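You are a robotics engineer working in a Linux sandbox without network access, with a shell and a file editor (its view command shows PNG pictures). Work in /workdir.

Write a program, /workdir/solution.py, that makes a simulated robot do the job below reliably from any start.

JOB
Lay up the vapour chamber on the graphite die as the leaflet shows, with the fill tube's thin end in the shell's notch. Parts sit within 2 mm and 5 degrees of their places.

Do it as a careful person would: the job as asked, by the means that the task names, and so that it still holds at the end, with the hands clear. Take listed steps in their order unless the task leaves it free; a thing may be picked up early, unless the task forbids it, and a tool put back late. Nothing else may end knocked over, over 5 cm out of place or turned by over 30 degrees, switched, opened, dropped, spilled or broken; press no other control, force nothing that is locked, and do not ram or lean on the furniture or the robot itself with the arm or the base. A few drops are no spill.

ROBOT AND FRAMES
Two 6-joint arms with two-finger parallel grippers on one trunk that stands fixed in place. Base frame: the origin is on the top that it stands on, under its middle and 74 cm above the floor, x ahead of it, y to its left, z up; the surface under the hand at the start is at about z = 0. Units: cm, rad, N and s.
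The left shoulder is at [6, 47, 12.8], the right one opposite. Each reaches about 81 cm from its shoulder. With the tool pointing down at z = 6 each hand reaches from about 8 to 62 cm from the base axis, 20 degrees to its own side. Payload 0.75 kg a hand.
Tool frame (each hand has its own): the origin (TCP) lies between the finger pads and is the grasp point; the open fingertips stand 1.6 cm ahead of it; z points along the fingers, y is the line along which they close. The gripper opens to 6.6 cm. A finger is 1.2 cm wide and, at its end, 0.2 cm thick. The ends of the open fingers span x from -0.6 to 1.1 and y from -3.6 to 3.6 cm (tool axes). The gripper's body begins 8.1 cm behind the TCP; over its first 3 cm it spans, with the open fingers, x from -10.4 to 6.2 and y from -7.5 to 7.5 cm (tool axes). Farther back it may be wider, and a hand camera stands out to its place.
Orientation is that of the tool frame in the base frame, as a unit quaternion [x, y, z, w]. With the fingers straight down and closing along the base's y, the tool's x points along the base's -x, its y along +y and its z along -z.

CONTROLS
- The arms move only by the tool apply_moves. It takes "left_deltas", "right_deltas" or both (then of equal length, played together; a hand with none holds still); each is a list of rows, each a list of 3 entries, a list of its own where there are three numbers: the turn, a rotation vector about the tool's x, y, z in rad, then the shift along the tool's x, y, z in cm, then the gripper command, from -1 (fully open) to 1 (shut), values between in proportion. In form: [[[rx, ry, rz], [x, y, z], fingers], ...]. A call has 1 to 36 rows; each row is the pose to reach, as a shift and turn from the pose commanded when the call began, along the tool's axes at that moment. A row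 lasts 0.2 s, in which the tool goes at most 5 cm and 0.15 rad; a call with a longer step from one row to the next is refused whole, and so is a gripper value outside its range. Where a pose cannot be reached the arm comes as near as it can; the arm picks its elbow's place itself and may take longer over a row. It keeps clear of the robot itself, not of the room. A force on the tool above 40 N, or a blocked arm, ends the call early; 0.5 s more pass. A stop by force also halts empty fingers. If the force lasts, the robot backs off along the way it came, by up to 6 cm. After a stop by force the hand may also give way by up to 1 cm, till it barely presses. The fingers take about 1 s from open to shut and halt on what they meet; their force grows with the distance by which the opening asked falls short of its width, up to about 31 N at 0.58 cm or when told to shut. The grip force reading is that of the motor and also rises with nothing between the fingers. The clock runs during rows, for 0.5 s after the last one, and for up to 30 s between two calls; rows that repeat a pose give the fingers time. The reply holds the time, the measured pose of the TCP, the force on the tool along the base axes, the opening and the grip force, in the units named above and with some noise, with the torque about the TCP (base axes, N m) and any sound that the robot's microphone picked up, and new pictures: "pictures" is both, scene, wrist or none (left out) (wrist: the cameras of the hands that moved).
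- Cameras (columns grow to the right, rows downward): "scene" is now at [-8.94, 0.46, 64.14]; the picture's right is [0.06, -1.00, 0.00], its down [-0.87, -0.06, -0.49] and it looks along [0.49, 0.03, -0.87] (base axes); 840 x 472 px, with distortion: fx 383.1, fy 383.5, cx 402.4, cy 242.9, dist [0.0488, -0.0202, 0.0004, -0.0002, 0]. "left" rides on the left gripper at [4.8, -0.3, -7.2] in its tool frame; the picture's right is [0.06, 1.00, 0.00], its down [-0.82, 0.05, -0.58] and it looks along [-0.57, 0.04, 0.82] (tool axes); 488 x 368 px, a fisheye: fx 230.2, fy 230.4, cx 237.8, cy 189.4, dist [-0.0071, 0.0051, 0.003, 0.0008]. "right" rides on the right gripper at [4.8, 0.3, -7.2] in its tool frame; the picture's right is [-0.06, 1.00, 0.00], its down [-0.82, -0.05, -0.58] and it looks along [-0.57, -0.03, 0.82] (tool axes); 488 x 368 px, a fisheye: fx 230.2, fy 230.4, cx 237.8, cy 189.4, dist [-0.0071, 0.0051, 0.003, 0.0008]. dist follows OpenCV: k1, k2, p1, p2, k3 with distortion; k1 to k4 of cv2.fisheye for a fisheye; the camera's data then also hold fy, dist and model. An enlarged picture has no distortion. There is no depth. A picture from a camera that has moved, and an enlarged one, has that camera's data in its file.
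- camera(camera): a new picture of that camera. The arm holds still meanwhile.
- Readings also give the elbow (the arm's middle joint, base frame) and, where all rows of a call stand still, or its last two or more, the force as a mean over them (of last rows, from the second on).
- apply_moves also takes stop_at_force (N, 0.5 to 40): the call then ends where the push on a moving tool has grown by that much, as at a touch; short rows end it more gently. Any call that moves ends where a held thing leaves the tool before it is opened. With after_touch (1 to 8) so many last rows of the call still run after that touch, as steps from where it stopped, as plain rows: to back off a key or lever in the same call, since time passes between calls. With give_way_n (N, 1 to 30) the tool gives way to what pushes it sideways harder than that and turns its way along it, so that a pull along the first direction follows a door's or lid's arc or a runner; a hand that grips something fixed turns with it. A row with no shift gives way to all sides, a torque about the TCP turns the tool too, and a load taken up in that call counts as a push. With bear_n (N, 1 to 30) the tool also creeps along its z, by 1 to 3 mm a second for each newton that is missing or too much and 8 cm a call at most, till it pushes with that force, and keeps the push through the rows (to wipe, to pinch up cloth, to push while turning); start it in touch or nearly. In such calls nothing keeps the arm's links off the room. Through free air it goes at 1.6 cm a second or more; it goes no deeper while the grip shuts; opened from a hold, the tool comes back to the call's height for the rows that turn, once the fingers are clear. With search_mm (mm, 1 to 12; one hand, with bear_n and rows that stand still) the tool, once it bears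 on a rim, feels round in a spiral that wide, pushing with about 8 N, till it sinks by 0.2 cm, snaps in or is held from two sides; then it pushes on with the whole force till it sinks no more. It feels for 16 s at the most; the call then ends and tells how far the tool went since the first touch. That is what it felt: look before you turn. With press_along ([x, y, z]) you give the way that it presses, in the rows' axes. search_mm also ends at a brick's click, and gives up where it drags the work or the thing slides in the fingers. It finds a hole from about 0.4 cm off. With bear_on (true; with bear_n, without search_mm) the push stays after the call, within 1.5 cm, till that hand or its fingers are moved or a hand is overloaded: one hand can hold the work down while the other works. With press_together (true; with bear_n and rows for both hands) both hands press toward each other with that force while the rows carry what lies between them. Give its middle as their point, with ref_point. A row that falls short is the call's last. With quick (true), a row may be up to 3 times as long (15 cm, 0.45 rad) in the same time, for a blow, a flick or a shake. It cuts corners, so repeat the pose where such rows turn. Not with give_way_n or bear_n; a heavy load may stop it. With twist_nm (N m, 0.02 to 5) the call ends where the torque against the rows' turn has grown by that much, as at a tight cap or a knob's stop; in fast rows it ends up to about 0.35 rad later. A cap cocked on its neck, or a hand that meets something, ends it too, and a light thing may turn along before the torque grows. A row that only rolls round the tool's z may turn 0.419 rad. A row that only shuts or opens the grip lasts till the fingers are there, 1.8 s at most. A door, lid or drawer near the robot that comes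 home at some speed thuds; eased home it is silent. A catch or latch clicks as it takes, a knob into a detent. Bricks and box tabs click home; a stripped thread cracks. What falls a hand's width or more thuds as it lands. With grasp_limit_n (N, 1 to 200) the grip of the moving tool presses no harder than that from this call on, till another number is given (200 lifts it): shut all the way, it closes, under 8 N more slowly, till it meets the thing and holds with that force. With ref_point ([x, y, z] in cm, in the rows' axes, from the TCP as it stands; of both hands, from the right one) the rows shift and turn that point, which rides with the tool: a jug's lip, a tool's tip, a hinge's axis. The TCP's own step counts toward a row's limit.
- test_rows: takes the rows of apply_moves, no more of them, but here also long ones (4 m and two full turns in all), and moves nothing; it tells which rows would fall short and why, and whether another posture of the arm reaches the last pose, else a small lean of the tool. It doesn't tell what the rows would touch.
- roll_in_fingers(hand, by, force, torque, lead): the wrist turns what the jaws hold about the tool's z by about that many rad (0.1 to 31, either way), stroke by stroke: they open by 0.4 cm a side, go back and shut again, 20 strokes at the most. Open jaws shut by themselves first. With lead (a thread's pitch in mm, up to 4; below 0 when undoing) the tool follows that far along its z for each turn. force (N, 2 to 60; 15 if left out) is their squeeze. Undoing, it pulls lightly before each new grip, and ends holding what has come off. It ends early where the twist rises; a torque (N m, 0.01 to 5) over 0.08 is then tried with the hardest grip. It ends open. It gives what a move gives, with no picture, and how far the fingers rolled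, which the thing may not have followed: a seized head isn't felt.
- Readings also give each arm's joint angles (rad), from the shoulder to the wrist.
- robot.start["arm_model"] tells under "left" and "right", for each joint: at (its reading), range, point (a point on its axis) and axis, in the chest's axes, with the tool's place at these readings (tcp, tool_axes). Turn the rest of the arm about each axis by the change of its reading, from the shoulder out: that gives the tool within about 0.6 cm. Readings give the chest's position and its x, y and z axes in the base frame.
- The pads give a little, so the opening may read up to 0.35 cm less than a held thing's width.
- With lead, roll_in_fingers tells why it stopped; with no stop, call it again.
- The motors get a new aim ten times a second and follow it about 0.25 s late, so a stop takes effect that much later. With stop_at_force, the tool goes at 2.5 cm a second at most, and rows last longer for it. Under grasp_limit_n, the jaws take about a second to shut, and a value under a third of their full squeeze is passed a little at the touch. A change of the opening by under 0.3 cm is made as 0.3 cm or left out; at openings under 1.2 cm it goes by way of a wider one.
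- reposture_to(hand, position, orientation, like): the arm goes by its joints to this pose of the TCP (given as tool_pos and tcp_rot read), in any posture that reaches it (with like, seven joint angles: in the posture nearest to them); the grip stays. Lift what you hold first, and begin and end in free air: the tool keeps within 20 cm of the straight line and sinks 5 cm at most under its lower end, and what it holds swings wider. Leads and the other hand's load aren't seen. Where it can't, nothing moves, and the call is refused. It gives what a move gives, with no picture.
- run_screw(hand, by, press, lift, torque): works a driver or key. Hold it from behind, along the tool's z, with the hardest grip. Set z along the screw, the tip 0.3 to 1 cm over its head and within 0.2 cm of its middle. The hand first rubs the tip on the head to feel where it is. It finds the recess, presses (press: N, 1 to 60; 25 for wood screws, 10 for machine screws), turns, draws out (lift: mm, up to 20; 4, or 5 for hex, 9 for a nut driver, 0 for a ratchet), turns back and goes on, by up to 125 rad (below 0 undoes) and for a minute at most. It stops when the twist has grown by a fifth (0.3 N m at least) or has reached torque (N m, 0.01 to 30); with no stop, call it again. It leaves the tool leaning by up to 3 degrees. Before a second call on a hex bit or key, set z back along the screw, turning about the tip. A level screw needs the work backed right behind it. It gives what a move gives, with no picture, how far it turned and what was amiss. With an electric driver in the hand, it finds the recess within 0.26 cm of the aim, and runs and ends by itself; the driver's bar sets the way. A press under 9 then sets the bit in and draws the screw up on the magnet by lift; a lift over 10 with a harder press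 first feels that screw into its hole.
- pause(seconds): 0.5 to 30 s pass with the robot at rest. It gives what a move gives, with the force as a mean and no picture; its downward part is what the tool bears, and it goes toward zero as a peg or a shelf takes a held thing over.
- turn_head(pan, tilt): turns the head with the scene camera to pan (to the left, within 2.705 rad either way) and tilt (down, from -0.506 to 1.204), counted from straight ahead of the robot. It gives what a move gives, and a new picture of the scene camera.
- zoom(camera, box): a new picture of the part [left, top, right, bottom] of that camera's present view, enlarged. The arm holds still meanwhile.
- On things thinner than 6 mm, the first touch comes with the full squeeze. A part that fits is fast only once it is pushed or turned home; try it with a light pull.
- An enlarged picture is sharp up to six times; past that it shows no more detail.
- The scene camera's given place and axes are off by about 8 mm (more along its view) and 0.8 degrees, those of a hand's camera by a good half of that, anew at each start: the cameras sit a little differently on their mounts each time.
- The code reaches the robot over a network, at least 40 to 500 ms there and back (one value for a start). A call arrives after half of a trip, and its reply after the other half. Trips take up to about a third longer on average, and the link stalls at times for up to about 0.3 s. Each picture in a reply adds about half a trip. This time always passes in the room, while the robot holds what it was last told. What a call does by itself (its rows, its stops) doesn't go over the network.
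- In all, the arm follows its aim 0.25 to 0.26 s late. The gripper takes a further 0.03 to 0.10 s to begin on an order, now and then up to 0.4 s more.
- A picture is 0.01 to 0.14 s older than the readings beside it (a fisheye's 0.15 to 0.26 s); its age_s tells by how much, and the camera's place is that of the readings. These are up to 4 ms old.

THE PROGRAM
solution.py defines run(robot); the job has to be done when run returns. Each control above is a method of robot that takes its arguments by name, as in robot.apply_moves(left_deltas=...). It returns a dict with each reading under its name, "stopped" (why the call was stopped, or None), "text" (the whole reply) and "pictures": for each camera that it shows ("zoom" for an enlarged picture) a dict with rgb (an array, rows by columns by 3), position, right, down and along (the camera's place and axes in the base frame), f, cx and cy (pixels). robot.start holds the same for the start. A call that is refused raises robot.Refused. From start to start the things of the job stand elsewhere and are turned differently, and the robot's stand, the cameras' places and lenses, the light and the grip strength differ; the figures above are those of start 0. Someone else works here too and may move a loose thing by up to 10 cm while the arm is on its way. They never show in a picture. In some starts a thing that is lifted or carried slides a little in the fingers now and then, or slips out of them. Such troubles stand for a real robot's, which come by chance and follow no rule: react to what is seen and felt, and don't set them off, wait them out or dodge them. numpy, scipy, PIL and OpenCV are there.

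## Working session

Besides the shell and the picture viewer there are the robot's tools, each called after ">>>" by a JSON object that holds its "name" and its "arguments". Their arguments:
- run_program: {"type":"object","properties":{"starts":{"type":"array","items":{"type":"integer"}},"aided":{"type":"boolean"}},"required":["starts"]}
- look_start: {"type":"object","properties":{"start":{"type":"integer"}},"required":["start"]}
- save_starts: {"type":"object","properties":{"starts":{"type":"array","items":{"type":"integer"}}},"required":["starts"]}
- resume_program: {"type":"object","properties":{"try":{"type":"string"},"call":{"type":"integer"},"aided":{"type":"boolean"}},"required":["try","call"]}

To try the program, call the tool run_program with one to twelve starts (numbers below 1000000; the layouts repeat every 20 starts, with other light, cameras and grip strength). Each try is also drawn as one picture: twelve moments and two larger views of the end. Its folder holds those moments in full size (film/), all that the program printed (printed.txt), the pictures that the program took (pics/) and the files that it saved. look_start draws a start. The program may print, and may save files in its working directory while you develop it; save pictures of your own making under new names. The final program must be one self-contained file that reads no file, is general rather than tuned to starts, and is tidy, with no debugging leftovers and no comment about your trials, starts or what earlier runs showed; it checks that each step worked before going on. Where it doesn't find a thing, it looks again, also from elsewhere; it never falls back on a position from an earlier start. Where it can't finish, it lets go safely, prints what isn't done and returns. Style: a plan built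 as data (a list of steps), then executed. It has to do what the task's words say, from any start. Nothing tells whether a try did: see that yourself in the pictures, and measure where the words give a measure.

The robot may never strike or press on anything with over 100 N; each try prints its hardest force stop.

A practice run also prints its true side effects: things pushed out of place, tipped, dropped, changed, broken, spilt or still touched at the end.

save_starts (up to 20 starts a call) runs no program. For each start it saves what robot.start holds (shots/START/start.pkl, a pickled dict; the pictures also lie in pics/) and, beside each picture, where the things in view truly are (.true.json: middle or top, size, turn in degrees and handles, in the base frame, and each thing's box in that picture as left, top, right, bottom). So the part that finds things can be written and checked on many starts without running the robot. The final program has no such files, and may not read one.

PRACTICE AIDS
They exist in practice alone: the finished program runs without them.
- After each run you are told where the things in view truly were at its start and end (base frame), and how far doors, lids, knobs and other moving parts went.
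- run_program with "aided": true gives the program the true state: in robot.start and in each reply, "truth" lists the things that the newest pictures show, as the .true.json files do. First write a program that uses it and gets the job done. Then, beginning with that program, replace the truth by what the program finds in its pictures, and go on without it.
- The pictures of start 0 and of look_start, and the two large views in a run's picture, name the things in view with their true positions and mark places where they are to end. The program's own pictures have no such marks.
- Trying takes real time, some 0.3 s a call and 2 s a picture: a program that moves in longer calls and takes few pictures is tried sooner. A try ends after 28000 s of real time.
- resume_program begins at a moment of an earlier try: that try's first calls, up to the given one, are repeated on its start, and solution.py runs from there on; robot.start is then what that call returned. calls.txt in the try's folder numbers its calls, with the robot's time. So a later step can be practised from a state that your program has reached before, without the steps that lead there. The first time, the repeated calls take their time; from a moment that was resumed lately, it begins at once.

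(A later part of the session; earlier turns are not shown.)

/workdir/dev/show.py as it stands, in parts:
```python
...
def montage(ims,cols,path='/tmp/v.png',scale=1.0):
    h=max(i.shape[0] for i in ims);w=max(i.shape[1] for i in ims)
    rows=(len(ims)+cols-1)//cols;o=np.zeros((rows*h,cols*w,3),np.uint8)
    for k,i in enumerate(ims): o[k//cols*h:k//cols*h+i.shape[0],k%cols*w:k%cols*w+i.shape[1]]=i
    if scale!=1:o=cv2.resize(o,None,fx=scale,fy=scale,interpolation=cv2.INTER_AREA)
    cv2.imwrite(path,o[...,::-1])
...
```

```bash
cd /workdir/dev; cat p5_arm.py p6_hand.py p7_bench.py dbg.py e5.py dv.py
```

```text
# ---------------------------------------------------------------- the arms

JOINTS = [0, 1, 3, 4, 5, 6]
FULL_OPENING = 6.6


def tool_down(yaw):
    """The tool's axes with the fingers straight down and its x, the camera's side, toward yaw."""
    return turn(UP * yaw) @ np.diag([1.0, -1.0, -1.0])


class Arm:
    """An arm's kinematics, and a Kalman filter for where its camera truly is.

    The filter's state holds six numbers each for the errors of the base, the joints' zeros, their
    sag, their sag under a load, the camera's mount, and a local rest that fades with travel.
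    """

    REST = np.array([0.15, 0.15, 0.15, 0.008, 0.008, 0.008])
    PLAY = np.array([0.03, 0.03, 0.03, 0.002, 0.002, 0.002])

    def __init__(self, start, side):
        model = start["arm_model"][side]
        chest = pose(start["chest position"], np.array(start["chest axes"]).T)
        self.zero, self.limits = np.array(model["at"])[JOINTS], np.array(model["range"])[JOINTS]
        self.pivots = apply(chest, np.array(model["point"])[JOINTS])
        self.axes = unit(np.array(model["axis"])[JOINTS]) @ chest[:3, :3].T
        axes = Rotation.from_matrix(np.array(model["tool_axes"]).T).as_matrix()
        self.tool_at_zero = chest @ pose(model["tcp"], axes)
        self.mount = inverse(self.tool_at_zero) @ View.stated_frame(start["pictures"][side])
        self.errors = np.zeros(36)
        self.doubt = np.diag(np.r_[1.2, 1.2, 0.3, 0.004, 0.004, 0.015, [0.025] * 6, [0.02] * 6,
                                   [0.03] * 6, [0.3] * 3, [0.008] * 3, self.REST] ** 2)
        self.seen_at, self.load = self.zero, 0.0

    def chain(self, joints):
        """The tool's pose as the motors read it, and its Jacobian."""
        frame, axes, pivots = np.eye(4), [], []
        for axis, pivot, spin in zip(self.axes, self.pivots,
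                                     turn(self.axes * (joints - self.zero)[:, None])):
            axes.append(frame[:3, :3] @ axis)
            pivots.append(apply(frame, pivot))
            frame = frame @ pose(pivot - spin @ pivot, spin)
        frame = frame @ self.tool_at_zero
        return frame, np.vstack([np.cross(axes, frame[:3, 3] - pivots).T, np.transpose(axes)])

    def tool(self, joints):
        return self.chain(joints)[0]

    def camera(self, joints, errors=None):
        """The camera's true pose at these joint readings."""
        base, zeros, sag, loaded, mount, rest = (self.errors if errors is None
                                                 else errors).reshape(6, 6)
        levers = self.chain(joints)[1][2] / 40
        tool = self.tool(joints + zeros + levers * (sag + loaded * self.load))
        return nudge(nudge(np.eye(4), base) @ tool @ nudge(self.mount, mount), rest)

    def solve(self, frame, joints, forward=None):
        """The joints near these that bring forward (default: the tool) to frame, or None."""
        for _ in range(40):
            tool, jacobian = self.chain(joints)
            now = forward(joints) if forward else tool
            jacobian[:3] += np.cross(jacobian[3:].T, now[:3, 3] - tool[:3, 3]).T
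            miss = gap(frame, now)
            if norm(miss * [1, 1, 1, 20, 20, 20]) < 0.002:
                return joints
            step = np.linalg.lstsq(jacobian, miss, rcond=None)[0]
            joints = joints + step / max(1, np.abs(step).max() / 0.4)
        return None

    def sensitivity(self, joints):
        now = self.camera(joints)
        return np.array([gap(self.camera(joints, self.errors + 1e-5 * e), now)
                         for e in np.eye(36)]).T / 1e-5

    def expect(self, joints):
        """The camera's expected pose and its covariance, after the travel since the last look."""
        kept = np.r_[np.ones(30), [np.exp(-norm(joints - self.seen_at) / 0.5)] * 6]
        self.errors, self.doubt = self.errors * kept, self.doubt * np.outer(kept, kept)
        self.doubt[30:, 30:] += np.diag(self.REST ** 2 * (1 - kept[30:] ** 2) + self.PLAY ** 2)
        self.seen_at = joints
        slopes = self.sensitivity(joints)
        return self.camera(joints), slopes @ self.doubt @ slopes.T

    def learn(self, joints, frame, doubt):
        """Takes in the camera's pose and covariance, as fitted with the expectation as prior."""
        for _ in range(3):
            slopes = self.sensitivity(joints)
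            expected = slopes @ self.doubt @ slopes.T
            gain = self.doubt @ slopes.T @ np.linalg.inv(expected)
            self.errors = self.errors + gain @ gap(frame, self.camera(joints))
        self.doubt = self.doubt - gain @ (expected - doubt) @ gain.T


class Interrupted(Exception):
    """A move ended early, or a check failed; the step has to be begun anew."""


class Hand:
    """Moves one arm. Poses are those of the middle between the fingertips, in the world."""

    def __init__(self, robot, side):
        self.robot, self.side, self.arm = robot, side, Arm(robot.start, side)
        self.lens = View(robot.start["pictures"][side], Body(side))
        self.camera, self.jaws = self.lens.camera, Body("jaws")
        self.to_tips = inverse(self.arm.mount) @ pose((0.4, 0, 1.6))
        self.held = self.hold = None
        self.fingers = -1.0
        self.lag = np.zeros(6)
        self.read(robot.start)
        self.command, self.aim = self.arm.tool(self.joints), self.joints

    def read(self, reply):
        """Takes in a reply; the tool's pose sharpens the coarsely rounded joint readings."""
        side = self.side
        joints = np.array(reply[side + "_joint angles"])[JOINTS]
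        tool, jacobian = self.arm.chain(joints)
        stated = pose(reply[side + "_tool_pos"],
                      Rotation.from_quat(reply[side + "_tcp_rot"]).as_matrix())
        weights = np.array([0.06, 0.06, 0.06, 1, 1, 1])
        self.joints = joints + np.linalg.lstsq(
            np.vstack([jacobian * weights[:, None], np.eye(6)]),
            np.r_[gap(stated, tool) * weights, np.zeros(6)], rcond=None)[0]
        self.opening, self.reply = reply[side + "_gripper_width"], reply
        self.jaws.shape = jaws_shape(self.opening)
        self.put_camera(self.arm.camera(self.joints))

    def put_camera(self, frame):
        self.camera.frame, self.jaws.frame = frame, frame @ self.to_tips
        if self.held:
            self.held.frame = self.jaws.frame @ self.hold

    def tips(self, joints):
        return self.arm.camera(joints) @ self.to_tips

    def solve(self, frame, joints=None):
        return self.arm.solve(frame, self.joints if joints is None else joints, self.tips)

    def rows(self, frames, fingers):
        back = inverse(self.command)
        return [[turn_of((back @ frame)[:3, :3]).tolist(), (back @ frame)[:3, 3].tolist(), fingers]
                for frame in frames]

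    def play(self, path, **options):
        """Commands these joint angles, one row each."""
        for first in range(0, len(path), 36):
            part = path[first:first + 36]
            frames = [self.arm.tool(joints) for joints in part]
            rows = {self.side + "_deltas": self.rows(frames, self.fingers)}
            self.read(self.robot.apply_moves(**rows, **options))
            self.command, self.aim = frames[-1], part[-1]
            if self.reply["stopped"]:
                raise Interrupted(self.reply["stopped"])

    def line(self, start, end, pace=3.0):
        """Joint angles along a straight line of the tool, at most pace cm apart."""
        a, b = self.arm.tool(start)[:3, 3], self.arm.tool(end)[:3, 3]
        spin = sum(norm(gap(self.arm.tool(start + (end - start) * (k + 1) / 4),
                            self.arm.tool(start + (end - start) * k / 4))[3:]) for k in range(4))
        count = int(max(norm(b - a) / pace, spin / 0.11)) + 1
        path = []
        for share in np.arange(1, count + 1) / count:
            joints = start + (end - start) * share
            frame = pose(a + (b - a) * share, self.arm.tool(joints)[:3, :3])
            solved = self.arm.solve(frame, joints)
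            path.append(joints if solved is None else solved)
        return path

    def go(self, *stops, pace=3.0):
        """Moves along straight lines through these joint angles."""
        path = [self.aim]
        for joints in stops:
            path += self.line(path[-1], joints - self.lag, pace)
        self.play(path[1:])


# ---------------------------------------------------------------- the bench

BENCH_AREA = ((-12, 68), (-58, 58))
LEVEL = spread(0.3, 0.01, 0.001, 0.03)
SCENE_DOUBT = spread(0.8, 1.2, 0.015, 0.01)


class Bench:
    """What is known of the things on the bench, and the cameras' ways of finding it out."""

    def __init__(self, robot):
        self.robot = robot
        self.hands = [Hand(robot, side) for side in ("left", "right")]
        self.eye = Body("scene")
        self.things = []
        self.overview = self.colour = self.stated = None

    def named(self, name):
        return [thing for thing in self.things if thing.name == name]

    def solids(self):
        return self.things + [hand.jaws for hand in self.hands]

    def picture(self, camera):
        return View(self.robot.camera(camera=camera.name)["pictures"][camera.name], camera)

    def close_up(self, lens, points, margin=6):
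        """An enlarged picture that holds these points, through the lens of a whole picture."""
        pixels = lens.pixels(points)
        size = np.array([lens.width, lens.height])
        middle = (pixels.min(axis=0).clip(0, size) + pixels.max(axis=0).clip(0, size)) / 2
        half = np.maximum(middle - pixels.min(axis=0).clip(0, size) + margin, size / 14)
        middle = middle.clip(size / 14, size * 13 / 14)
        box = np.r_[(middle - half).clip(0), np.minimum(middle + half, size)]
        reply = self.robot.zoom(camera=lens.camera.name, box=box.round(1).tolist())
        return View(reply["pictures"]["zoom"], lens.camera)

    @staticmethod
    def extent(*bodies):
        return np.vstack([apply(body.frame, body.shape.corners()) for body in bodies])

    def guesses(self, view, name, height, area=BENCH_AREA, cell=0.2):
        """New bodies at the places where this view may show such a thing."""
        kind = KINDS[name]
        for score, frame in candidates(view, kind, height, self.colour, area, cell):
            yaws = (0, np.pi) if kind.period > np.pi else (0,)
            yield score, [Body(name, kind.shape, frame @ flat(0, 0, 0, yaw) @ pose(-kind.middle))
                          for yaw in yaws]

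    def best_fit(self, views, bodies, doubt=LEVEL):
        scores = [fit(views, body, self.solids(), doubt) for body in bodies]
        return max(scores), bodies[int(np.argmax(scores))]

    def level_scene(self, views, reaches):
        """Fits the scene camera's height and tilt together with all things' places."""
        priors = {thing: (thing.frame, spread(2, 0.005, 0.0005, 0.05)) for thing in self.things}
        priors[self.eye] = (self.stated, SCENE_DOUBT)
        refine(traces_of(views, self.things, self.things), priors, reaches)

    def survey(self):
        picture = self.robot.camera(camera="scene")["pictures"]["scene"]
        self.eye.frame = self.stated = View.stated_frame(picture)
        self.overview = View(picture, self.eye)
        self.colour = bench_colour(self.overview)
        for name in ("die", "ribbed board", "pegged board"):
            _, bodies = next(self.guesses(self.overview, name, 0))
            self.things.append(self.best_fit([self.overview], bodies)[1])
        self.level_scene([self.overview], (4, 3, 3, 2, 2))
        views = [self.close_up(self.overview, self.extent(thing)) for thing in self.things]
        for thing, view in zip(self.things, views):
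            print(thing.name, fit([view], thing, self.things, spread(0.15, 0.01, 0.001, 0.01)))
        self.level_scene(views, (4, 3, 2, 2))

    def look(self, hand, landmarks, points):
        """Fits the hand's camera to the landmarks; returns the pictures and the agreement."""
        expected, doubt = hand.arm.expect(hand.joints)
        hand.put_camera(expected)
        camera = hand.camera
        views = [self.picture(camera)]
        for stage in range(2):
            search(traces_of(views[-1:], landmarks, self.solids()), camera,
                   spread(0.03, 0.03, 0.002, 0.002) if stage else 2 * doubt)
            hand.put_camera(camera.frame)
            traces = traces_of(views, landmarks, self.solids())
            found = refine(traces, {camera: (expected, doubt)})
            hand.put_camera(camera.frame)
            if not stage:
                views.append(self.close_up(hand.lens, points))
        hand.arm.learn(hand.joints, camera.frame, found)
        return views, agreement(traces)


import pickle,time
np.set_printoptions(precision=3,suppress=True,linewidth=170)
REC=[]
class Tap:
    def __init__(s,r): s._r=r;s.start=r.start;s.Refused=r.Refused;REC.append(('start',{},r.start))
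    def __getattr__(s,n):
        f=getattr(s._r,n)
        def g(**k):
            o=f(**k);REC.append((n,k,o));return o
        return g
def run(robot):
    try: main(Tap(robot))
    finally: pickle.dump(REC,open('rec.pkl','wb'))
def main(robot):
    b=Bench(robot)
    for h,k in zip(b.hands,(1,-1)):
        q=h.arm.solve(pose((26,k*48,27),tool_down(np.pi)),h.joints);h.go(q)
        M=h.arm.tool(q);r=robot.reposture_to(hand=h.side,position=M[:3,3].tolist(),orientation=Rotation.from_matrix(M[:3,:3]).as_quat().tolist(),like=np.insert(q,2,0).tolist())
        before=h.joints-q;h.read(r);print('repost',r['text'][-150:].replace('\n',' | '),before*1000,(h.joints-q)*1000)
    b.survey();die=b.things[0];print(die.position,np.degrees(yaw_of(die.frame)),gap(b.eye.frame,b.stated))
    rng=np.random.default_rng(0)
    for h,k in zip(b.hands,(1,-1)):
        park=h.joints
        def at(z,yaw=np.pi,x=0): return die.frame@pose((x,0,z),tool_down(yaw if k>0 else yaw+np.pi))
        def look(tag):
            e=h.arm.camera(h.joints)@h.to_tips
            v,a=b.look(h,[die],apply(die.frame,[(x,y,z) for x in(-8.5,8.5) for y in(-5,4) for z in(1.6,6)]));g=gap(h.jaws.frame,e);print(tag,'agree %.2f'%a,'innov',g[:3],np.degrees(g[3:]));REC.append(('cam',h.side,(h.joints,h.camera.frame)))
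        h.go(h.solve(at(20)),h.solve(at(12)));look('first')
        h.go(h.solve(at(8.5)));look('second');look('again')
        for n in(1,2,4):
            E=[];F=[]
            for i in range(7):
                T=nudge(at(8),np.r_[rng.normal(size=3)*0.05,0,0,0]);q=h.solve(T)
                back=h.solve(lifted(T,1.5))-q+np.array([16,0,0,25,0,35])*1e-3
                h.play([q+back-h.lag]*2+[q+back*(1-j/n)-h.lag for j in range(1,n+1)])
                e=h.joints-q;E.append(np.r_[(e+h.lag)*1000,(h.arm.chain(q)[1]@(e+h.lag))[:3]*10]);h.lag=h.lag+e*(1 if i==0 else .5)
                if i in(3,6): look('stroke')
                if i>3:
                    q1=h.joints;dq=h.solve(lifted(T,-1.0))-h.solve(T);a0=h.aim
                    h.play([a0+dq*j/n for j in range(1,n+1)]);F.append(gap(h.tips(h.joints),h.tips(q1))[:3]*10)
            E=np.array(E);print(h.side,n,'lag',E[1:].mean(0).round(1),'std',E[1:].std(0).round(2),'dq',dq*1000);print('   descents',np.array(F).round(1).tolist())
        for yaw,x in((np.pi+.6,2),(np.pi-.6,-2),(np.pi,0)):
            h.go(h.solve(at(9,yaw,x)));look('turned')
        print(h.arm.errors.reshape(6,6));h.go(h.solve(at(20)),park)
import pickle,sys,time,os
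D=os.path.dirname(os.path.abspath(__file__))
for f in sorted(x for x in os.listdir(D) if x[0]=='p' and x[1].isdigit()): exec(open(D+'/'+f).read())
np.set_printoptions(precision=3,suppress=True,linewidth=170)
from show import montage
def overlay(view,traces,label='',k=1):
    im=cv2.resize(view.rgb,None,fx=k,fy=k,interpolation=cv2.INTER_CUBIC).copy()
    for t in traces:
        if t.view is not view: continue
        px=(t.project()[0]+.5)*k-.5
        for i,p in enumerate(px):
            ok=t.misses is not None and abs(t.misses[i])<1.2 and t.weights[i]>0
            cv2.circle(im,tuple(int(x) for x in (p*4).round()),3,(0,255,0) if ok else (255,0,0),-1,cv2.LINE_AA,2)
    cv2.putText(im,label,(5,15),0,0.5,(255,255,0),1)
    return im
```

View /workdir/start0/pics/000_scene.png

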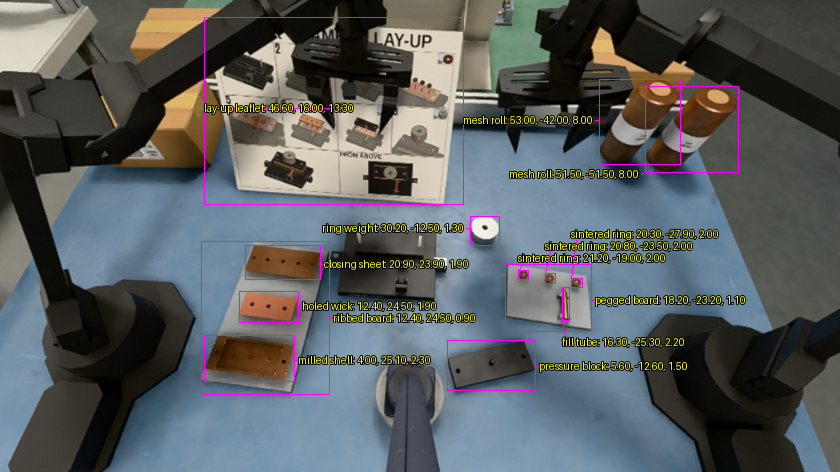

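```bash
cd /workdir; ls runs runs/007* runs/007*/pics | head -80; cat dev/show.py dev/t1.py; ls shots/0 shots/0/pics; cat shots/0/pics/000_scene.true.json | head -c 3000; cat runs/007*/calls.txt | head -30
```

```text
runs:
002_start0
003_start0
004_start0
005_start0
006_start0
007_start0
008_start0
008_start7

runs/007_start0:
calls.txt
film
film.png
log.pkl
pics
printed.txt
solution.py

runs/007_start0/pics:
000_left.json
000_left.png
000_right.json
000_right.png
000_scene.json
000_scene.png
005_right.json
005_right.png
006_zoom.json
006_zoom.png
007_zoom.json
007_zoom.png
008_zoom.json
008_zoom.png
009_right.json
009_right.png
010_zoom.json
010_zoom.png
011_zoom.json
011_zoom.png
012_zoom.json
012_zoom.png
013_right.json
013_right.png
015_zoom.json
015_zoom.png
016_zoom.json
016_zoom.png
017_zoom.json
017_zoom.png
018_right.json
018_right.png
019_zoom.json
019_zoom.png
020_zoom.json
020_zoom.png
021_right.json
021_right.png
023_zoom.json
023_zoom.png
024_zoom.json
024_zoom.png
025_right.json
025_right.png
026_zoom.json
026_zoom.png
027_zoom.json
027_zoom.png
030_scene.json
030_scene.png
031_zoom.json
031_zoom.png
032_scene.json
032_scene.png
033_zoom.json
033_zoom.png
034_scene.json
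034_scene.png
035_zoom.json
035_zoom.png
import pickle,sys,cv2,numpy as np
def montage(ims,cols,path='/tmp/v.png',scale=1.0):
    h=max(i.shape[0] for i in ims);w=max(i.shape[1] for i in ims)
    rows=(len(ims)+cols-1)//cols;o=np.zeros((rows*h,cols*w,3),np.uint8)
    for k,i in enumerate(ims): o[k//cols*h:k//cols*h+i.shape[0],k%cols*w:k%cols*w+i.shape[1]]=i
    if scale!=1:o=cv2.resize(o,None,fx=scale,fy=scale,interpolation=cv2.INTER_AREA)
    cv2.imwrite(path,o[...,::-1])
if __name__=='__main__':
    LOG,P=pickle.load(open(sys.argv[1]+'/log.pkl','rb'));D={t:c for t,c,r in P}
    ims=[]
    for t in sys.argv[3:]:
        i=D[t]['rgb'].copy();cv2.putText(i,t,(5,15),0,0.5,(255,255,0),1);ims.append(i)
    montage(ims,int(sys.argv[2]))
from dv import *
import json
N={'shell':'milled shell','wick':'holed wick','ring':'sintered ring','tube':'fill tube','sheet':'closing sheet','block':'pressure block','weight':'ring weight','ribbed board':'ribbed board','pegged board':'pegged board'}
for s in range(int(sys.argv[1]),int(sys.argv[2])):
    d=pickle.load(open(f'../shots/{s}/start.pkl','rb'));T=json.load(open(f'../shots/{s}/pics/000_scene.true.json'))['things']
    c=d['pictures']['scene'];v=View(c,Body('c',None,View.stated_frame(c)));b=bench_colour(v);o=[];t0=time.time()
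    for n,k in KINDS.items():
        C=candidates(v,k,k.rest,b,((-12,66),(-56,56)),0.2)
        if n=='die': o.append('die %s %.0f %.2f/%.2f'%(C[0][1][:2,3].round(1),np.degrees(yaw_of(C[0][1])),C[0][0],C[1][0]));continue
        tr=[np.array(t['centre'][:2]) for t in T if t['name']==N[n]]
        ok=[any(norm(f[:2,3]-p)<3.6 for p in tr) for sc,f in C]
        o.append('%s:%s %.2f/%.2f'%(n[:4],''.join('x' if x else '.' for x in ok).rstrip('.'),min([sc for (sc,f),x in zip(C,ok) if x]+[9]),max(sc for (sc,f),x in zip(C,ok) if not x)))
    print(s,' '.join(o),'%.0fs'%(time.time()-t0))
shots/0:
pics
start.pkl

shots/0/pics:
000_left.json
000_left.png
000_left.true.json
000_right.json
000_right.png
000_right.true.json
000_scene.json
000_scene.png
000_scene.true.json
{"time_s": 0.0, "things": [{"name": "milled shell", "centre": [4.0, 25.1, 2.3], "size": [12.4, 5.2, 1.0], "yaw": -94.0, "tilt": 0, "foot_top_z": [1.8, 2.8], "box": [204, 335, 294, 381]}, {"name": "holed wick", "centre": [12.4, 24.5, 1.9], "size": [8.9, 4.0, 0.2], "yaw": -94.0, "tilt": 0, "foot_top_z": [1.8, 2.0], "box": [239, 291, 298, 322]}, {"name": "sintered ring", "centre": [21.2, -19.0, 2.0], "size": [1.6, 1.6, 0.4], "yaw": -95.0, "tilt": 0, "foot_top_z": [1.8, 2.2], "box": [518, 270, 528, 279]}, {"name": "sintered ring", "centre": [20.8, -23.5, 2.0], "size": [1.6, 1.6, 0.4], "yaw": -95.0, "tilt": 0, "foot_top_z": [1.8, 2.2], "box": [545, 273, 555, 283]}, {"name": "sintered ring", "centre": [20.3, -27.9, 2.0], "size": [1.6, 1.6, 0.4], "yaw": -95.0, "tilt": 0, "foot_top_z": [1.8, 2.2], "box": [571, 278, 582, 287]}, {"name": "fill tube", "centre": [16.3, -25.3, 2.2], "size": [0.8, 5.7, 0.8], "yaw": -95.0, "tilt": 0, "foot_top_z": [1.8, 2.6], "box": [562, 287, 569, 320]}, {"name": "closing sheet", "centre": [20.9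, 23.9, 1.9], "size": [12.4, 5.2, 0.2], "yaw": -94.0, "tilt": 0, "foot_top_z": [1.8, 2.1], "box": [245, 245, 320, 279]}, {"name": "pressure block", "centre": [5.6, -12.6, 1.5], "size": [12.8, 4.6, 3.0], "yaw": 106.0, "tilt": 0, "foot_top_z": [0.0, 3.0], "box": [447, 340, 535, 390]}, {"name": "ring weight", "centre": [30.2, -12.5, 1.3], "size": [5.0, 5.0, 2.6], "yaw": -46.0, "tilt": 0, "foot_top_z": [0.0, 2.6], "box": [470, 216, 499, 245]}, {"name": "lay-up leaflet", "centre": [46.6, 16.0, 13.3], "size": [42.0, 19.3, 26.5], "yaw": -91.0, "tilt": 0, "foot_top_z": [0.0, 26.5], "box": [204, 17, 463, 204]}, {"name": "pegged board", "centre": [18.2, -23.2, 1.1], "size": [14.0, 10.0, 2.2], "yaw": -95.0, "tilt": 0, "foot_top_z": [0.0, 2.2], "box": [505, 264, 591, 331]}, {"name": "ribbed board", "centre": [12.4, 24.5, 0.9], "size": [14.4, 25.0, 1.8], "yaw": -94.0, "tilt": 0, "foot_top_z": [0.0, 1.8], "box": [201, 241, 329, 394]}, {"name": "mesh roll", "centre": [53.0, -42.0, 8.0], "size": [6.9, 6.9, 16.0], "yaw": -80.0, "tilt": 0, "foot_top_z": [0.0, 16.0], "box": [599, 79, 680, 164]}, {"name": "mesh roll", "centre": [51.5, -51.5, 8.0], "size": [6.9, 6.9, 16.0], "yaw": -105.0, "tilt": 0, "foot_top_z": [0.0, 16.0], "box": [645, 86, 738, 172]}]}1 1.8 s apply_moves
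2 3.4 s apply_moves
3 5.0 s apply_moves
4 6.8 s apply_moves
5 7.0 s zoom
6 7.2 s zoom
7 7.3 s zoom
8 9.4 s apply_moves
9 9.6 s zoom
10 9.7 s zoom
11 9.9 s zoom
12 11.9 s apply_moves
13 12.1 s zoom
14 12.2 s zoom
15 12.4 s zoom
16 14.7 s apply_moves
17 14.8 s zoom
18 15.0 s zoom
19 17.1 s apply_moves
20 17.2 s zoom
21 17.4 s zoom
22 19.5 s apply_moves
23 19.6 s zoom
24 19.8 s zoom
25 22.3 s apply_moves
26 24.7 s apply_moves
27 24.9 s zoom
28 27.6 s apply_moves
29 27.7 s zoom
30 30.2 s apply_moves
```

```bash
cd /workdir/dev; export OMP_NUM_THREADS=1 OPENBLAS_NUM_THREADS=1; python - <<'E'
import cv2,glob
from show import montage
fs=['005_right','006_zoom','007_zoom','008_zoom','013_right','015_zoom','016_zoom','017_zoom','021_right','023_zoom','025_right','026_zoom']
montage([cv2.imread(f'../runs/007_start0/pics/{f}.png')[...,::-1] for f in fs],4,'/tmp/v.png',0.9)
E
ls ../runs/008_start0/pics | head -40; cat ../runs/008_start0/printed.txt | tail -30
```

```text
000_left.json
000_left.png
000_right.json
000_right.png
000_scene.json
000_scene.png
006_scene.json
006_scene.png
007_zoom.json
007_zoom.png
008_zoom.json
008_zoom.png
009_zoom.json
009_zoom.png
012_left.json
012_left.png
013_zoom.json
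013_zoom.png
015_left.json
015_left.png
016_zoom.json
016_zoom.png
017_left.json
017_left.png
018_zoom.json
018_zoom.png
024_left.json
024_left.png
025_zoom.json
025_zoom.png
032_left.json
032_left.png
033_zoom.json
033_zoom.png
040_left.json
040_left.png
041_zoom.json
041_zoom.png
048_left.json
048_left.png
left 2 lag [ 3.7 15.5  0.5  1.2  4.6  4.  -2.4  0.7 -7.6] std [0.86 0.91 1.88 2.03 2.84 1.11 0.25 0.39 0.36] dq [ -0.013  10.203  18.476  -0.024 -28.659   0.173]
   descents [[0.4, -0.8, -5.2], [0.5, -0.8, -5.7], [0.5, -0.4, -5.6]]
stroke agree 0.61 innov [-0.014 -0.008 -0.004] [-0.003 -0.029  0.083]
stroke agree 0.61 innov [-0.016  0.025  0.023] [ 0.017  0.007 -0.073]
left 4 lag [ 5.2 11.5  1.7  0.9  2.5  7.7 -2.9  0.2 -6. ] std [1.67 3.55 3.78 2.55 3.86 3.29 0.38 0.26 1.69] dq [ -0.013  10.205  18.48   -0.015 -28.668   0.155]
   descents [[0.5, 0.4, -10.1], [0.1, 0.4, -6.1], [0.4, 0.3, -7.1]]
turned agree 0.57 innov [-0.171 -0.001  0.023] [ 0.193 -0.003  0.117]
turned agree 0.55 innov [ 0.145 -0.039 -0.017] [-0.434  0.465 -0.117]
turned agree 0.63 innov [-0.042  0.014  0.024] [ 0.248 -0.264  0.078]
[[ 1.107 -0.052  0.119  0.001  0.001 -0.007]
 [-0.004  0.002  0.014  0.024  0.044 -0.02 ]
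 [ 0.     0.003 -0.005 -0.001  0.     0.   ]
 [ 0.     0.     0.     0.     0.     0.   ]
 [ 0.229  0.065 -0.114  0.     0.     0.002]
 [-0.015 -0.018  0.04   0.002  0.001  0.   ]]
Traceback (most recent call last):
  File "solution.py", line 932, in run
    try: main(Tap(robot))
         ~~~~^^^^^^^^^^^^
  File "solution.py", line 948, in main
    h.go(h.solve(at(20)),h.solve(at(12)));look('first')
    ~~~~^^^^^^^^^^^^^^^^^^^^^^^^^^^^^^^^^
  File "solution.py", line 825, in go
    path += self.line(path[-1], joints - self.lag, pace)
                                ~~~~~~~^~~~~~~~~~
TypeError: unsupported operand type(s) for -: 'NoneType' and 'float'
```

View /tmp/v.png

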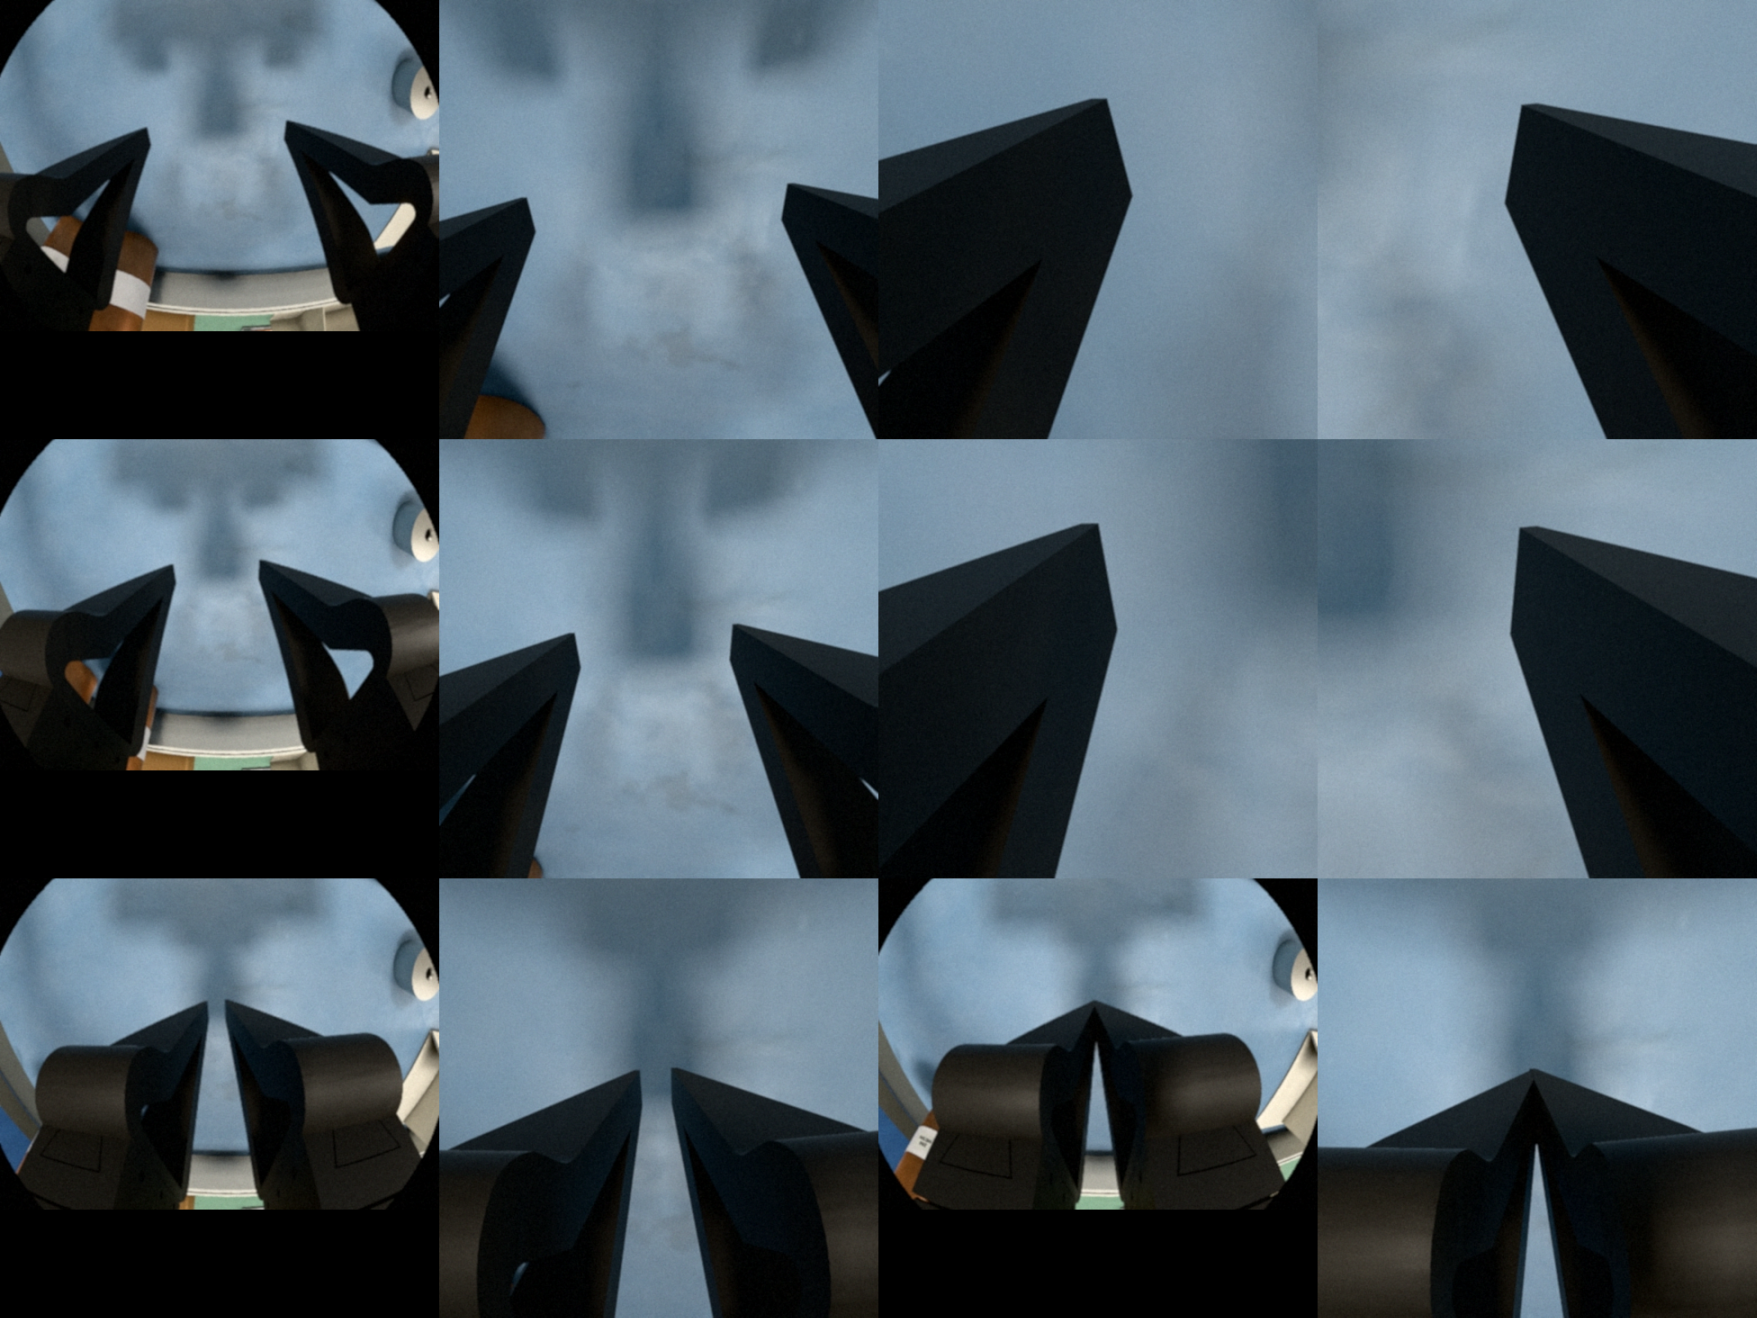

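```bash
cd /workdir/dev; export OMP_NUM_THREADS=1 OPENBLAS_NUM_THREADS=1; python - <<'E'
import cv2,glob
from show import montage
fs=['007_zoom','008_zoom','009_zoom','012_left','013_zoom','016_zoom']
ims=[cv2.imread(f'../runs/008_start0/pics/{f}.png')[...,::-1] for f in fs]
montage(ims,3,'/tmp/v.png',0.75)
E
cat cal3.py; python - <<'E'
import pickle
R=pickle.load(open('/workdir/runs/008_start0/rec.pkl','rb'))
for n,k,o in R[:8]:
    if isinstance(o,dict): print(n,{a:(b if a not in('left_deltas','right_deltas') else len(b)) for a,b in k.items()},'\n   ',list(o.keys()),'\n',o.get('text','')[:900])
E
```

```text
from dv import *
from scipy.optimize import least_squares
LOG,P=pickle.load(open('../runs/007_start0/log.pkl','rb'))
def jaws(w,p):
    hw,tt,sp,sm,so,si,dw=p;s=Shape();Z=4.0
    for k in(-1,1):
        y=k*(w/2+dw)
        A,B_,A2,B2=(hw,y,0),(-hw,y,0),(hw,y+k*tt,0),(-hw,y+k*tt,0)
        C,D_,C2,D2=(hw+sp*Z,y+k*si*Z,-Z),(-hw-sm*Z,y+k*si*Z,-Z),(hw+sp*Z,y+k*(tt+so*Z),-Z),(-hw-sm*Z,y+k*(tt+so*Z),-Z)
        s.solid([A,B_,A2,B2,C,D_,C2,D2]);s.path(C2,A2,A,B_,D_);s.path(A,C)
    return s
cam=Body('cam',None,np.eye(4));V=[]
for t,c,r in P:
    if t[0]=='f' and 'model' not in c and r is not None and not t.startswith('f1'):
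        w=[x[2]['right_gripper_width'] for x in P if x[0]==t.split('_')[0]][0];V.append((t,View(c,cam),w))
t,c,r=P[0];M=pose(r['right_tool_pos'],Rotation.from_quat(r['right_tcp_rot']).as_matrix());X=inverse(M)@View.stated_frame(c);print(X)
cam.frame=pose((0,0,-1.6))@X;f0=cam.frame
p=np.array([.6,.15,.25,.45,.3,0,0])
hand=Body('hand',jaws(5.09,p),np.eye(4))
tr=[Trace(v,Body('h',jaws(w,p),np.eye(4)),[]) for t,v,w in V]
for t_ in tr: t_.points,t_.tangents=t_.points[t_.points[:,2]>-.6],t_.tangents[t_.points[:,2]>-.6]
search([t for t in tr if len(t.points)>3],cam,spread(.3,.3,.001,.001));print(cam.position)
for reach,zmax in[(25,1),(25,1.5),(20,2),(15,3),(10,4),(6,4),(4,4),(3,4),(2,4),(2,4)]:
    tr=[(Trace(v,Body('h',jaws(w,p),np.eye(4)),[]),w) for t,v,w in V];data=[]
    for t_,w in tr:
        t_.match(reach);full=t_.body.shape.points;idx=KDTree(full).query(t_.points)[1];nm=t_.project()[1]
        frac=t_.points.copy();data.append((t_,w,idx,nm,t_.weights*(t_.points[:,2]>-zmax)))
    def res(x):
        cam.frame=nudge(f0,x[7:]);o=[]
        for t_,w,idx,nm,wt in data:
            pts=t_.points+((jaws(w,p+(x[:7]-p)*1e-3).points-t_.body.shape.points)*1e3)[idx]
            o.append(((t_.targets-t_.view.pixels(pts))*nm).sum(1).clip(-99,99)*np.sqrt(wt))
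        return np.r_[np.concatenate(o),x[7:10]/.4,x[10:]/[.007,.0001,.007],(x[:7]-[.6,.15,.25,.45,.3,0,0])/.1]
    s=least_squares(res,np.r_[p,gap(cam.frame,f0)],loss='cauchy',f_scale=reach/3,max_nfev=6,diff_step=None);p=s.x[:7];cam.frame=nudge(f0,s.x[7:]);print(reach,p,s.x[7:10],np.degrees(s.x[10:]),round(agreement([t for t,w in tr]),2))
ims=[overlay(t_.view,[t_]) for (t_,w),(t,v,_) in zip(tr,V) if t in('f-0.55_w','f-0.55_1','f0.5_0')];montage(ims,3,'/tmp/v2.png',0.7)
start {} 
    ['stopped', 'text', 'clock', 'left_tool_pos', 'left_tcp_rot', 'left_wrist_force', 'left_wrist_torque', 'left_gripper_width', 'left_gripper_force', 'left_joint angles', 'left_elbow', 'right_tool_pos', 'right_tcp_rot', 'right_wrist_force', 'right_wrist_torque', 'right_gripper_width', 'right_gripper_force', 'right_joint angles', 'right_elbow', 'chest position', 'chest axes', 'head pan, tilt', 'pictures', 'arm_model'] 
 clock: 0.0
left_tool_pos: [34.01, 9.21, 23.5]
left_tcp_rot: [0.003, 1.0, 0.009, -0.008]
left_wrist_force: [0.5, -1.3, 0.8]
left_wrist_torque: [0.01, 0.04, 0.0]
left_gripper_width: 6.6
left_gripper_force: 0.0
left_joint angles: [0.932, 0.438, 0.0, 0.93, 0.002, 1.798, 0.925]
left_elbow: [16.81, 32.39, 37.41]
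right_tool_pos: [31.38, -16.14, 23.67]
right_tcp_rot: [-0.003, 1.0, -0.008, -0.007]
right_wrist_force: [0.8, 0.7, 0.1]
right_wrist_torque: [-0.01, 0.03, 0.0]
right_gripper_width: 6.6
right_gripper_force: 0.0
right_joint angles: [0.883, 0.152, 0.0, 1.349, 0.0, 1.662, 0.876]
right_elbow: [12.6, -38.89, 41.49]
chest position: [0.0, -0.01, 12.8]
chest axes: [[1.0, 0.0, 0.0], [0.0, 1.0, 0.0], [0.0, 0.0, 1.0]]
head pan, tilt: [0.065, 1.063]
apply_moves {'left_deltas': 14} 
    ['stopped', 'text', 'clock', 'left_tool_pos', 'left_tcp_rot', 'left_wrist_force', 'left_wrist_torque', 'left_gripper_width', 'left_gripper_force', 'left_joint angles', 'left_elbow', 'right_tool_pos', 'right_tcp_rot', 'right_wrist_force', 'right_wrist_torque', 'right_gripper_width', 'right_gripper_force', 'right_joint angles', 'right_elbow', "left joints allow a turn about the tool's z of", 'chest position', 'chest axes', 'head pan, tilt', 'pictures'] 
 clock: 3.4
left_tool_pos: [26.12, 48.06, 26.88]
left_tcp_rot: [0.0, 1.0, -0.008, 0.003]
left_wrist_force: [6.2, -0.2, 4.7]
left_wrist_torque: [0.06, -0.12, 0.14]
left_gripper_width: 6.6
left_gripper_force: 0.1
left_joint angles: [-0.068, -0.511, 0.0, 1.916, 0.016, 1.735, -0.065]
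left_elbow: [-3.51, 46.38, 41.9]
right_tool_pos: [31.4, -16.11, 23.66]
right_tcp_rot: [-0.003, 1.0, -0.008, -0.006]
right_wrist_force: [1.7, 1.7, 1.7]
right_wrist_torque: [-0.05, 0.09, 0.03]
right_gripper_width: 6.6
right_gripper_force: 0.1
right_joint angles: [0.883, 0.152, 0.0, 1.349, 0.0, 1.66, 0.876]
right_elbow: [12.61, -38.9, 41.62]
left joints allow a turn about the tool's z of: [2.967, -3.142]
chest position: [0.0, -0.01, 12.8]
chest axes: [[1.0, 0.0, 0.0], [0.0, 1.0, 0.0], [0.0, 0.0, 1.0]]
head pan, tilt: [0.065, 1.063]
reposture_to {'hand': 'left', 'position': [25.998510683200518, 47.99918939357903, 26.999898663148233], 'orientation': [-1.4512585315290596e-07, 0.9999999999983131, 1.6524606743272333e-06, 7.887133855226866e-07], 'like': [-0.0505279042567998, -0.5129200894653633, 0.0, 1.9125465716982415, -0.00015065459111114957, 1.742737232670108, -0.05128603727070232]} 
    ['stopped', 'text', 'clock', 'left_tool_pos', 'left_tcp_rot', 'left_wrist_force', 'left_wrist_torque', 'left_gripper_width', 'left_gripper_force', 'left_joint angles', 'left_elbow', 'right_tool_pos', 'right_tcp_rot', 'right_wrist_force', 'right_wrist_torque', 'right_gripper_width', 'right_gripper_force', 'right_joint angles', 'right_elbow', 'chest position', 'chest axes', 'head pan, tilt', 'pictures'] 
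 clock: 4.2
left_tool_pos: [26.02, 48.07, 26.84]
left_tcp_rot: [0.0, 1.0, -0.001, -0.001]
left_wrist_force: [-0.6, 3.0, 2.3]
left_wrist_torque: [-0.08, -0.09, -0.1]
left_gripper_width: 6.6
left_gripper_force: 0.1
left_joint angles: [-0.054, -0.511, 0.0, 1.916, 0.002, 1.738, -0.056]
left_elbow: [-3.5, 46.51, 41.91]
right_tool_pos: [31.4, -16.11, 23.66]
right_tcp_rot: [-0.003, 1.0, -0.008, -0.006]
right_wrist_force: [1.9, 2.2, 0.9]
right_wrist_torque: [0.0, 0.06, 0.04]
right_gripper_width: 6.6
right_gripper_force: 0.0
right_joint angles: [0.883, 0.152, 0.0, 1.349, 0.0, 1.66, 0.876]
right_elbow: [12.61, -38.9, 41.62]
chest position: [0.0, -0.01, 12.8]
chest axes: [[1.0, 0.0, 0.0], [0.0, 1.0, 0.0], [0.0, 0.0, 1.0]]
head pan, tilt: [0.065, 1.063]
apply_moves {'right_deltas': 11} 
    ['stopped', 'text', 'clock', 'left_tool_pos', 'left_tcp_rot', 'left_wrist_force', 'left_wrist_torque', 'left_gripper_width', 'left_gripper_force', 'left_joint angles', 'left_elbow', 'right_tool_pos', 'right_tcp_rot', 'right_wrist_force', 'right_wrist_torque', 'right_gripper_width', 'right_gripper_force', 'right_joint angles', 'right_elbow', "right joints allow a turn about the tool's z of", 'chest position', 'chest axes', 'head pan, tilt', 'pictures'] 
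 clock: 7.1
left_tool_pos: [26.03, 48.06, 26.8]
left_tcp_rot: [0.0, 1.0, -0.001, -0.003]
left_wrist_force: [-0.1, 0.5, 1.7]
left_wrist_torque: [-0.06, -0.06, -0.1]
left_gripper_width: 6.6
left_gripper_force: 0.0
left_joint angles: [-0.054, -0.51, 0.0, 1.918, 0.002, 1.74, -0.054]
left_elbow: [-3.39, 46.49, 41.9]
right_tool_pos: [26.06, -47.92, 26.95]
right_tcp_rot: [0.001, 1.0, 0.009, 0.001]
right_wrist_force: [5.9, 0.8, 4.7]
right_wrist_torque: [-0.04, -0.12, -0.16]
right_gripper_width: 6.6
right_gripper_force: 0.1
right_joint angles: [-0.063, -0.511, 0.0, 1.915, 0.017, 1.738, -0.059]
right_elbow: [-3.51, -46.42, 41.89]
right joints allow a turn about the tool's z of: [2.967, -2.967]
chest position: [0.0, -0.01, 12.8]
chest axes: [[1.0, 0.0, 0.0], [0.0, 1.0, 0.0], [0.0, 0.0, 1.0]]
head pan, tilt: [0.065, 1.063]
reposture_to {'hand': 'right', 'position': [25.999345232130167, -47.99987889410659, 26.999976086774495], 'orientation': [1.3713575505453312e-07, 0.9999999999997268, -5.849525267108377e-07, 4.3072003816555573e-07], 'like': [-0.04947518563141675, -0.5129228740494997, 0.0, 1.912583379096568, 1.4775294781435393e-05, 1.7428599829330034, -0.05033272059845006]} 
    ['stopped', 'text', 'clock', 'left_tool_pos', 'left_tcp_rot', 'left_wrist_force', 'left_wrist_torque', 'left_gripper_width', 'left_gripper_force', 'left_joint angles', 'left_elbow', 'right_tool_pos', 'right_tcp_rot', 'right_wrist_force', 'right_wrist_torque', 'right_gripper_width', 'right_gripper_force', 'right_joint angles', 'right_elbow', 'chest position', 'chest axes', 'head pan, tilt', 'pictures'] 
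 clock: 7.9
left_tool_pos: [26.02, 48.06, 26.79]
left_tcp_rot: [0.0, 1.0, -0.001, -0.003]
left_wrist_force: [-0.1, 1.5, 1.4]
left_wrist_torque: [-0.04, -0.08, -0.1]
left_gripper_width: 6.6
left_gripper_force: 0.2
left_joint angles: [-0.054, -0.51, 0.0, 1.918, 0.002, 1.74, -0.054]
left_elbow: [-3.39, 46.49, 41.9]
right_tool_pos: [26.0, -48.08, 26.91]
right_tcp_rot: [0.0, 1.0, 0.001, 0.0]
right_wrist_force: [0.2, -3.8, 1.8]
right_wrist_torque: [0.06, -0.05, 0.1]
right_gripper_width: 6.6
right_gripper_force: 0.0
right_joint angles: [-0.058, -0.513, 0.0, 1.916, 0.002, 1.74, -0.056]
right_elbow: [-3.47, -46.49, 41.91]
chest position: [0.0, -0.01, 12.8]
chest axes: [[1.0, 0.0, 0.0], [0.0, 1.0, 0.0], [0.0, 0.0, 1.0]]
head pan, tilt: [0.065, 1.063]
camera {'camera': 'scene'} 
    ['stopped', 'text', 'taken', 'pictures'] 
 taken
zoom {'camera': 'scene', 'box': [324.2, 220.2, 452.3, 306.8]} 
    ['stopped', 'text', '5.49 times; it has an f, cx and cy of its own', 'pictures'] 
 5.49 times; it has an f, cx and cy of its own
zoom {'camera': 'scene', 'box': [194.2, 234.8, 334.5, 397.9]} 
    ['stopped', 'text', '2.94 times; it has an f, cx and cy of its own', 'pictures'] 
 2.94 times; it has an f, cx and cy of its own
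```

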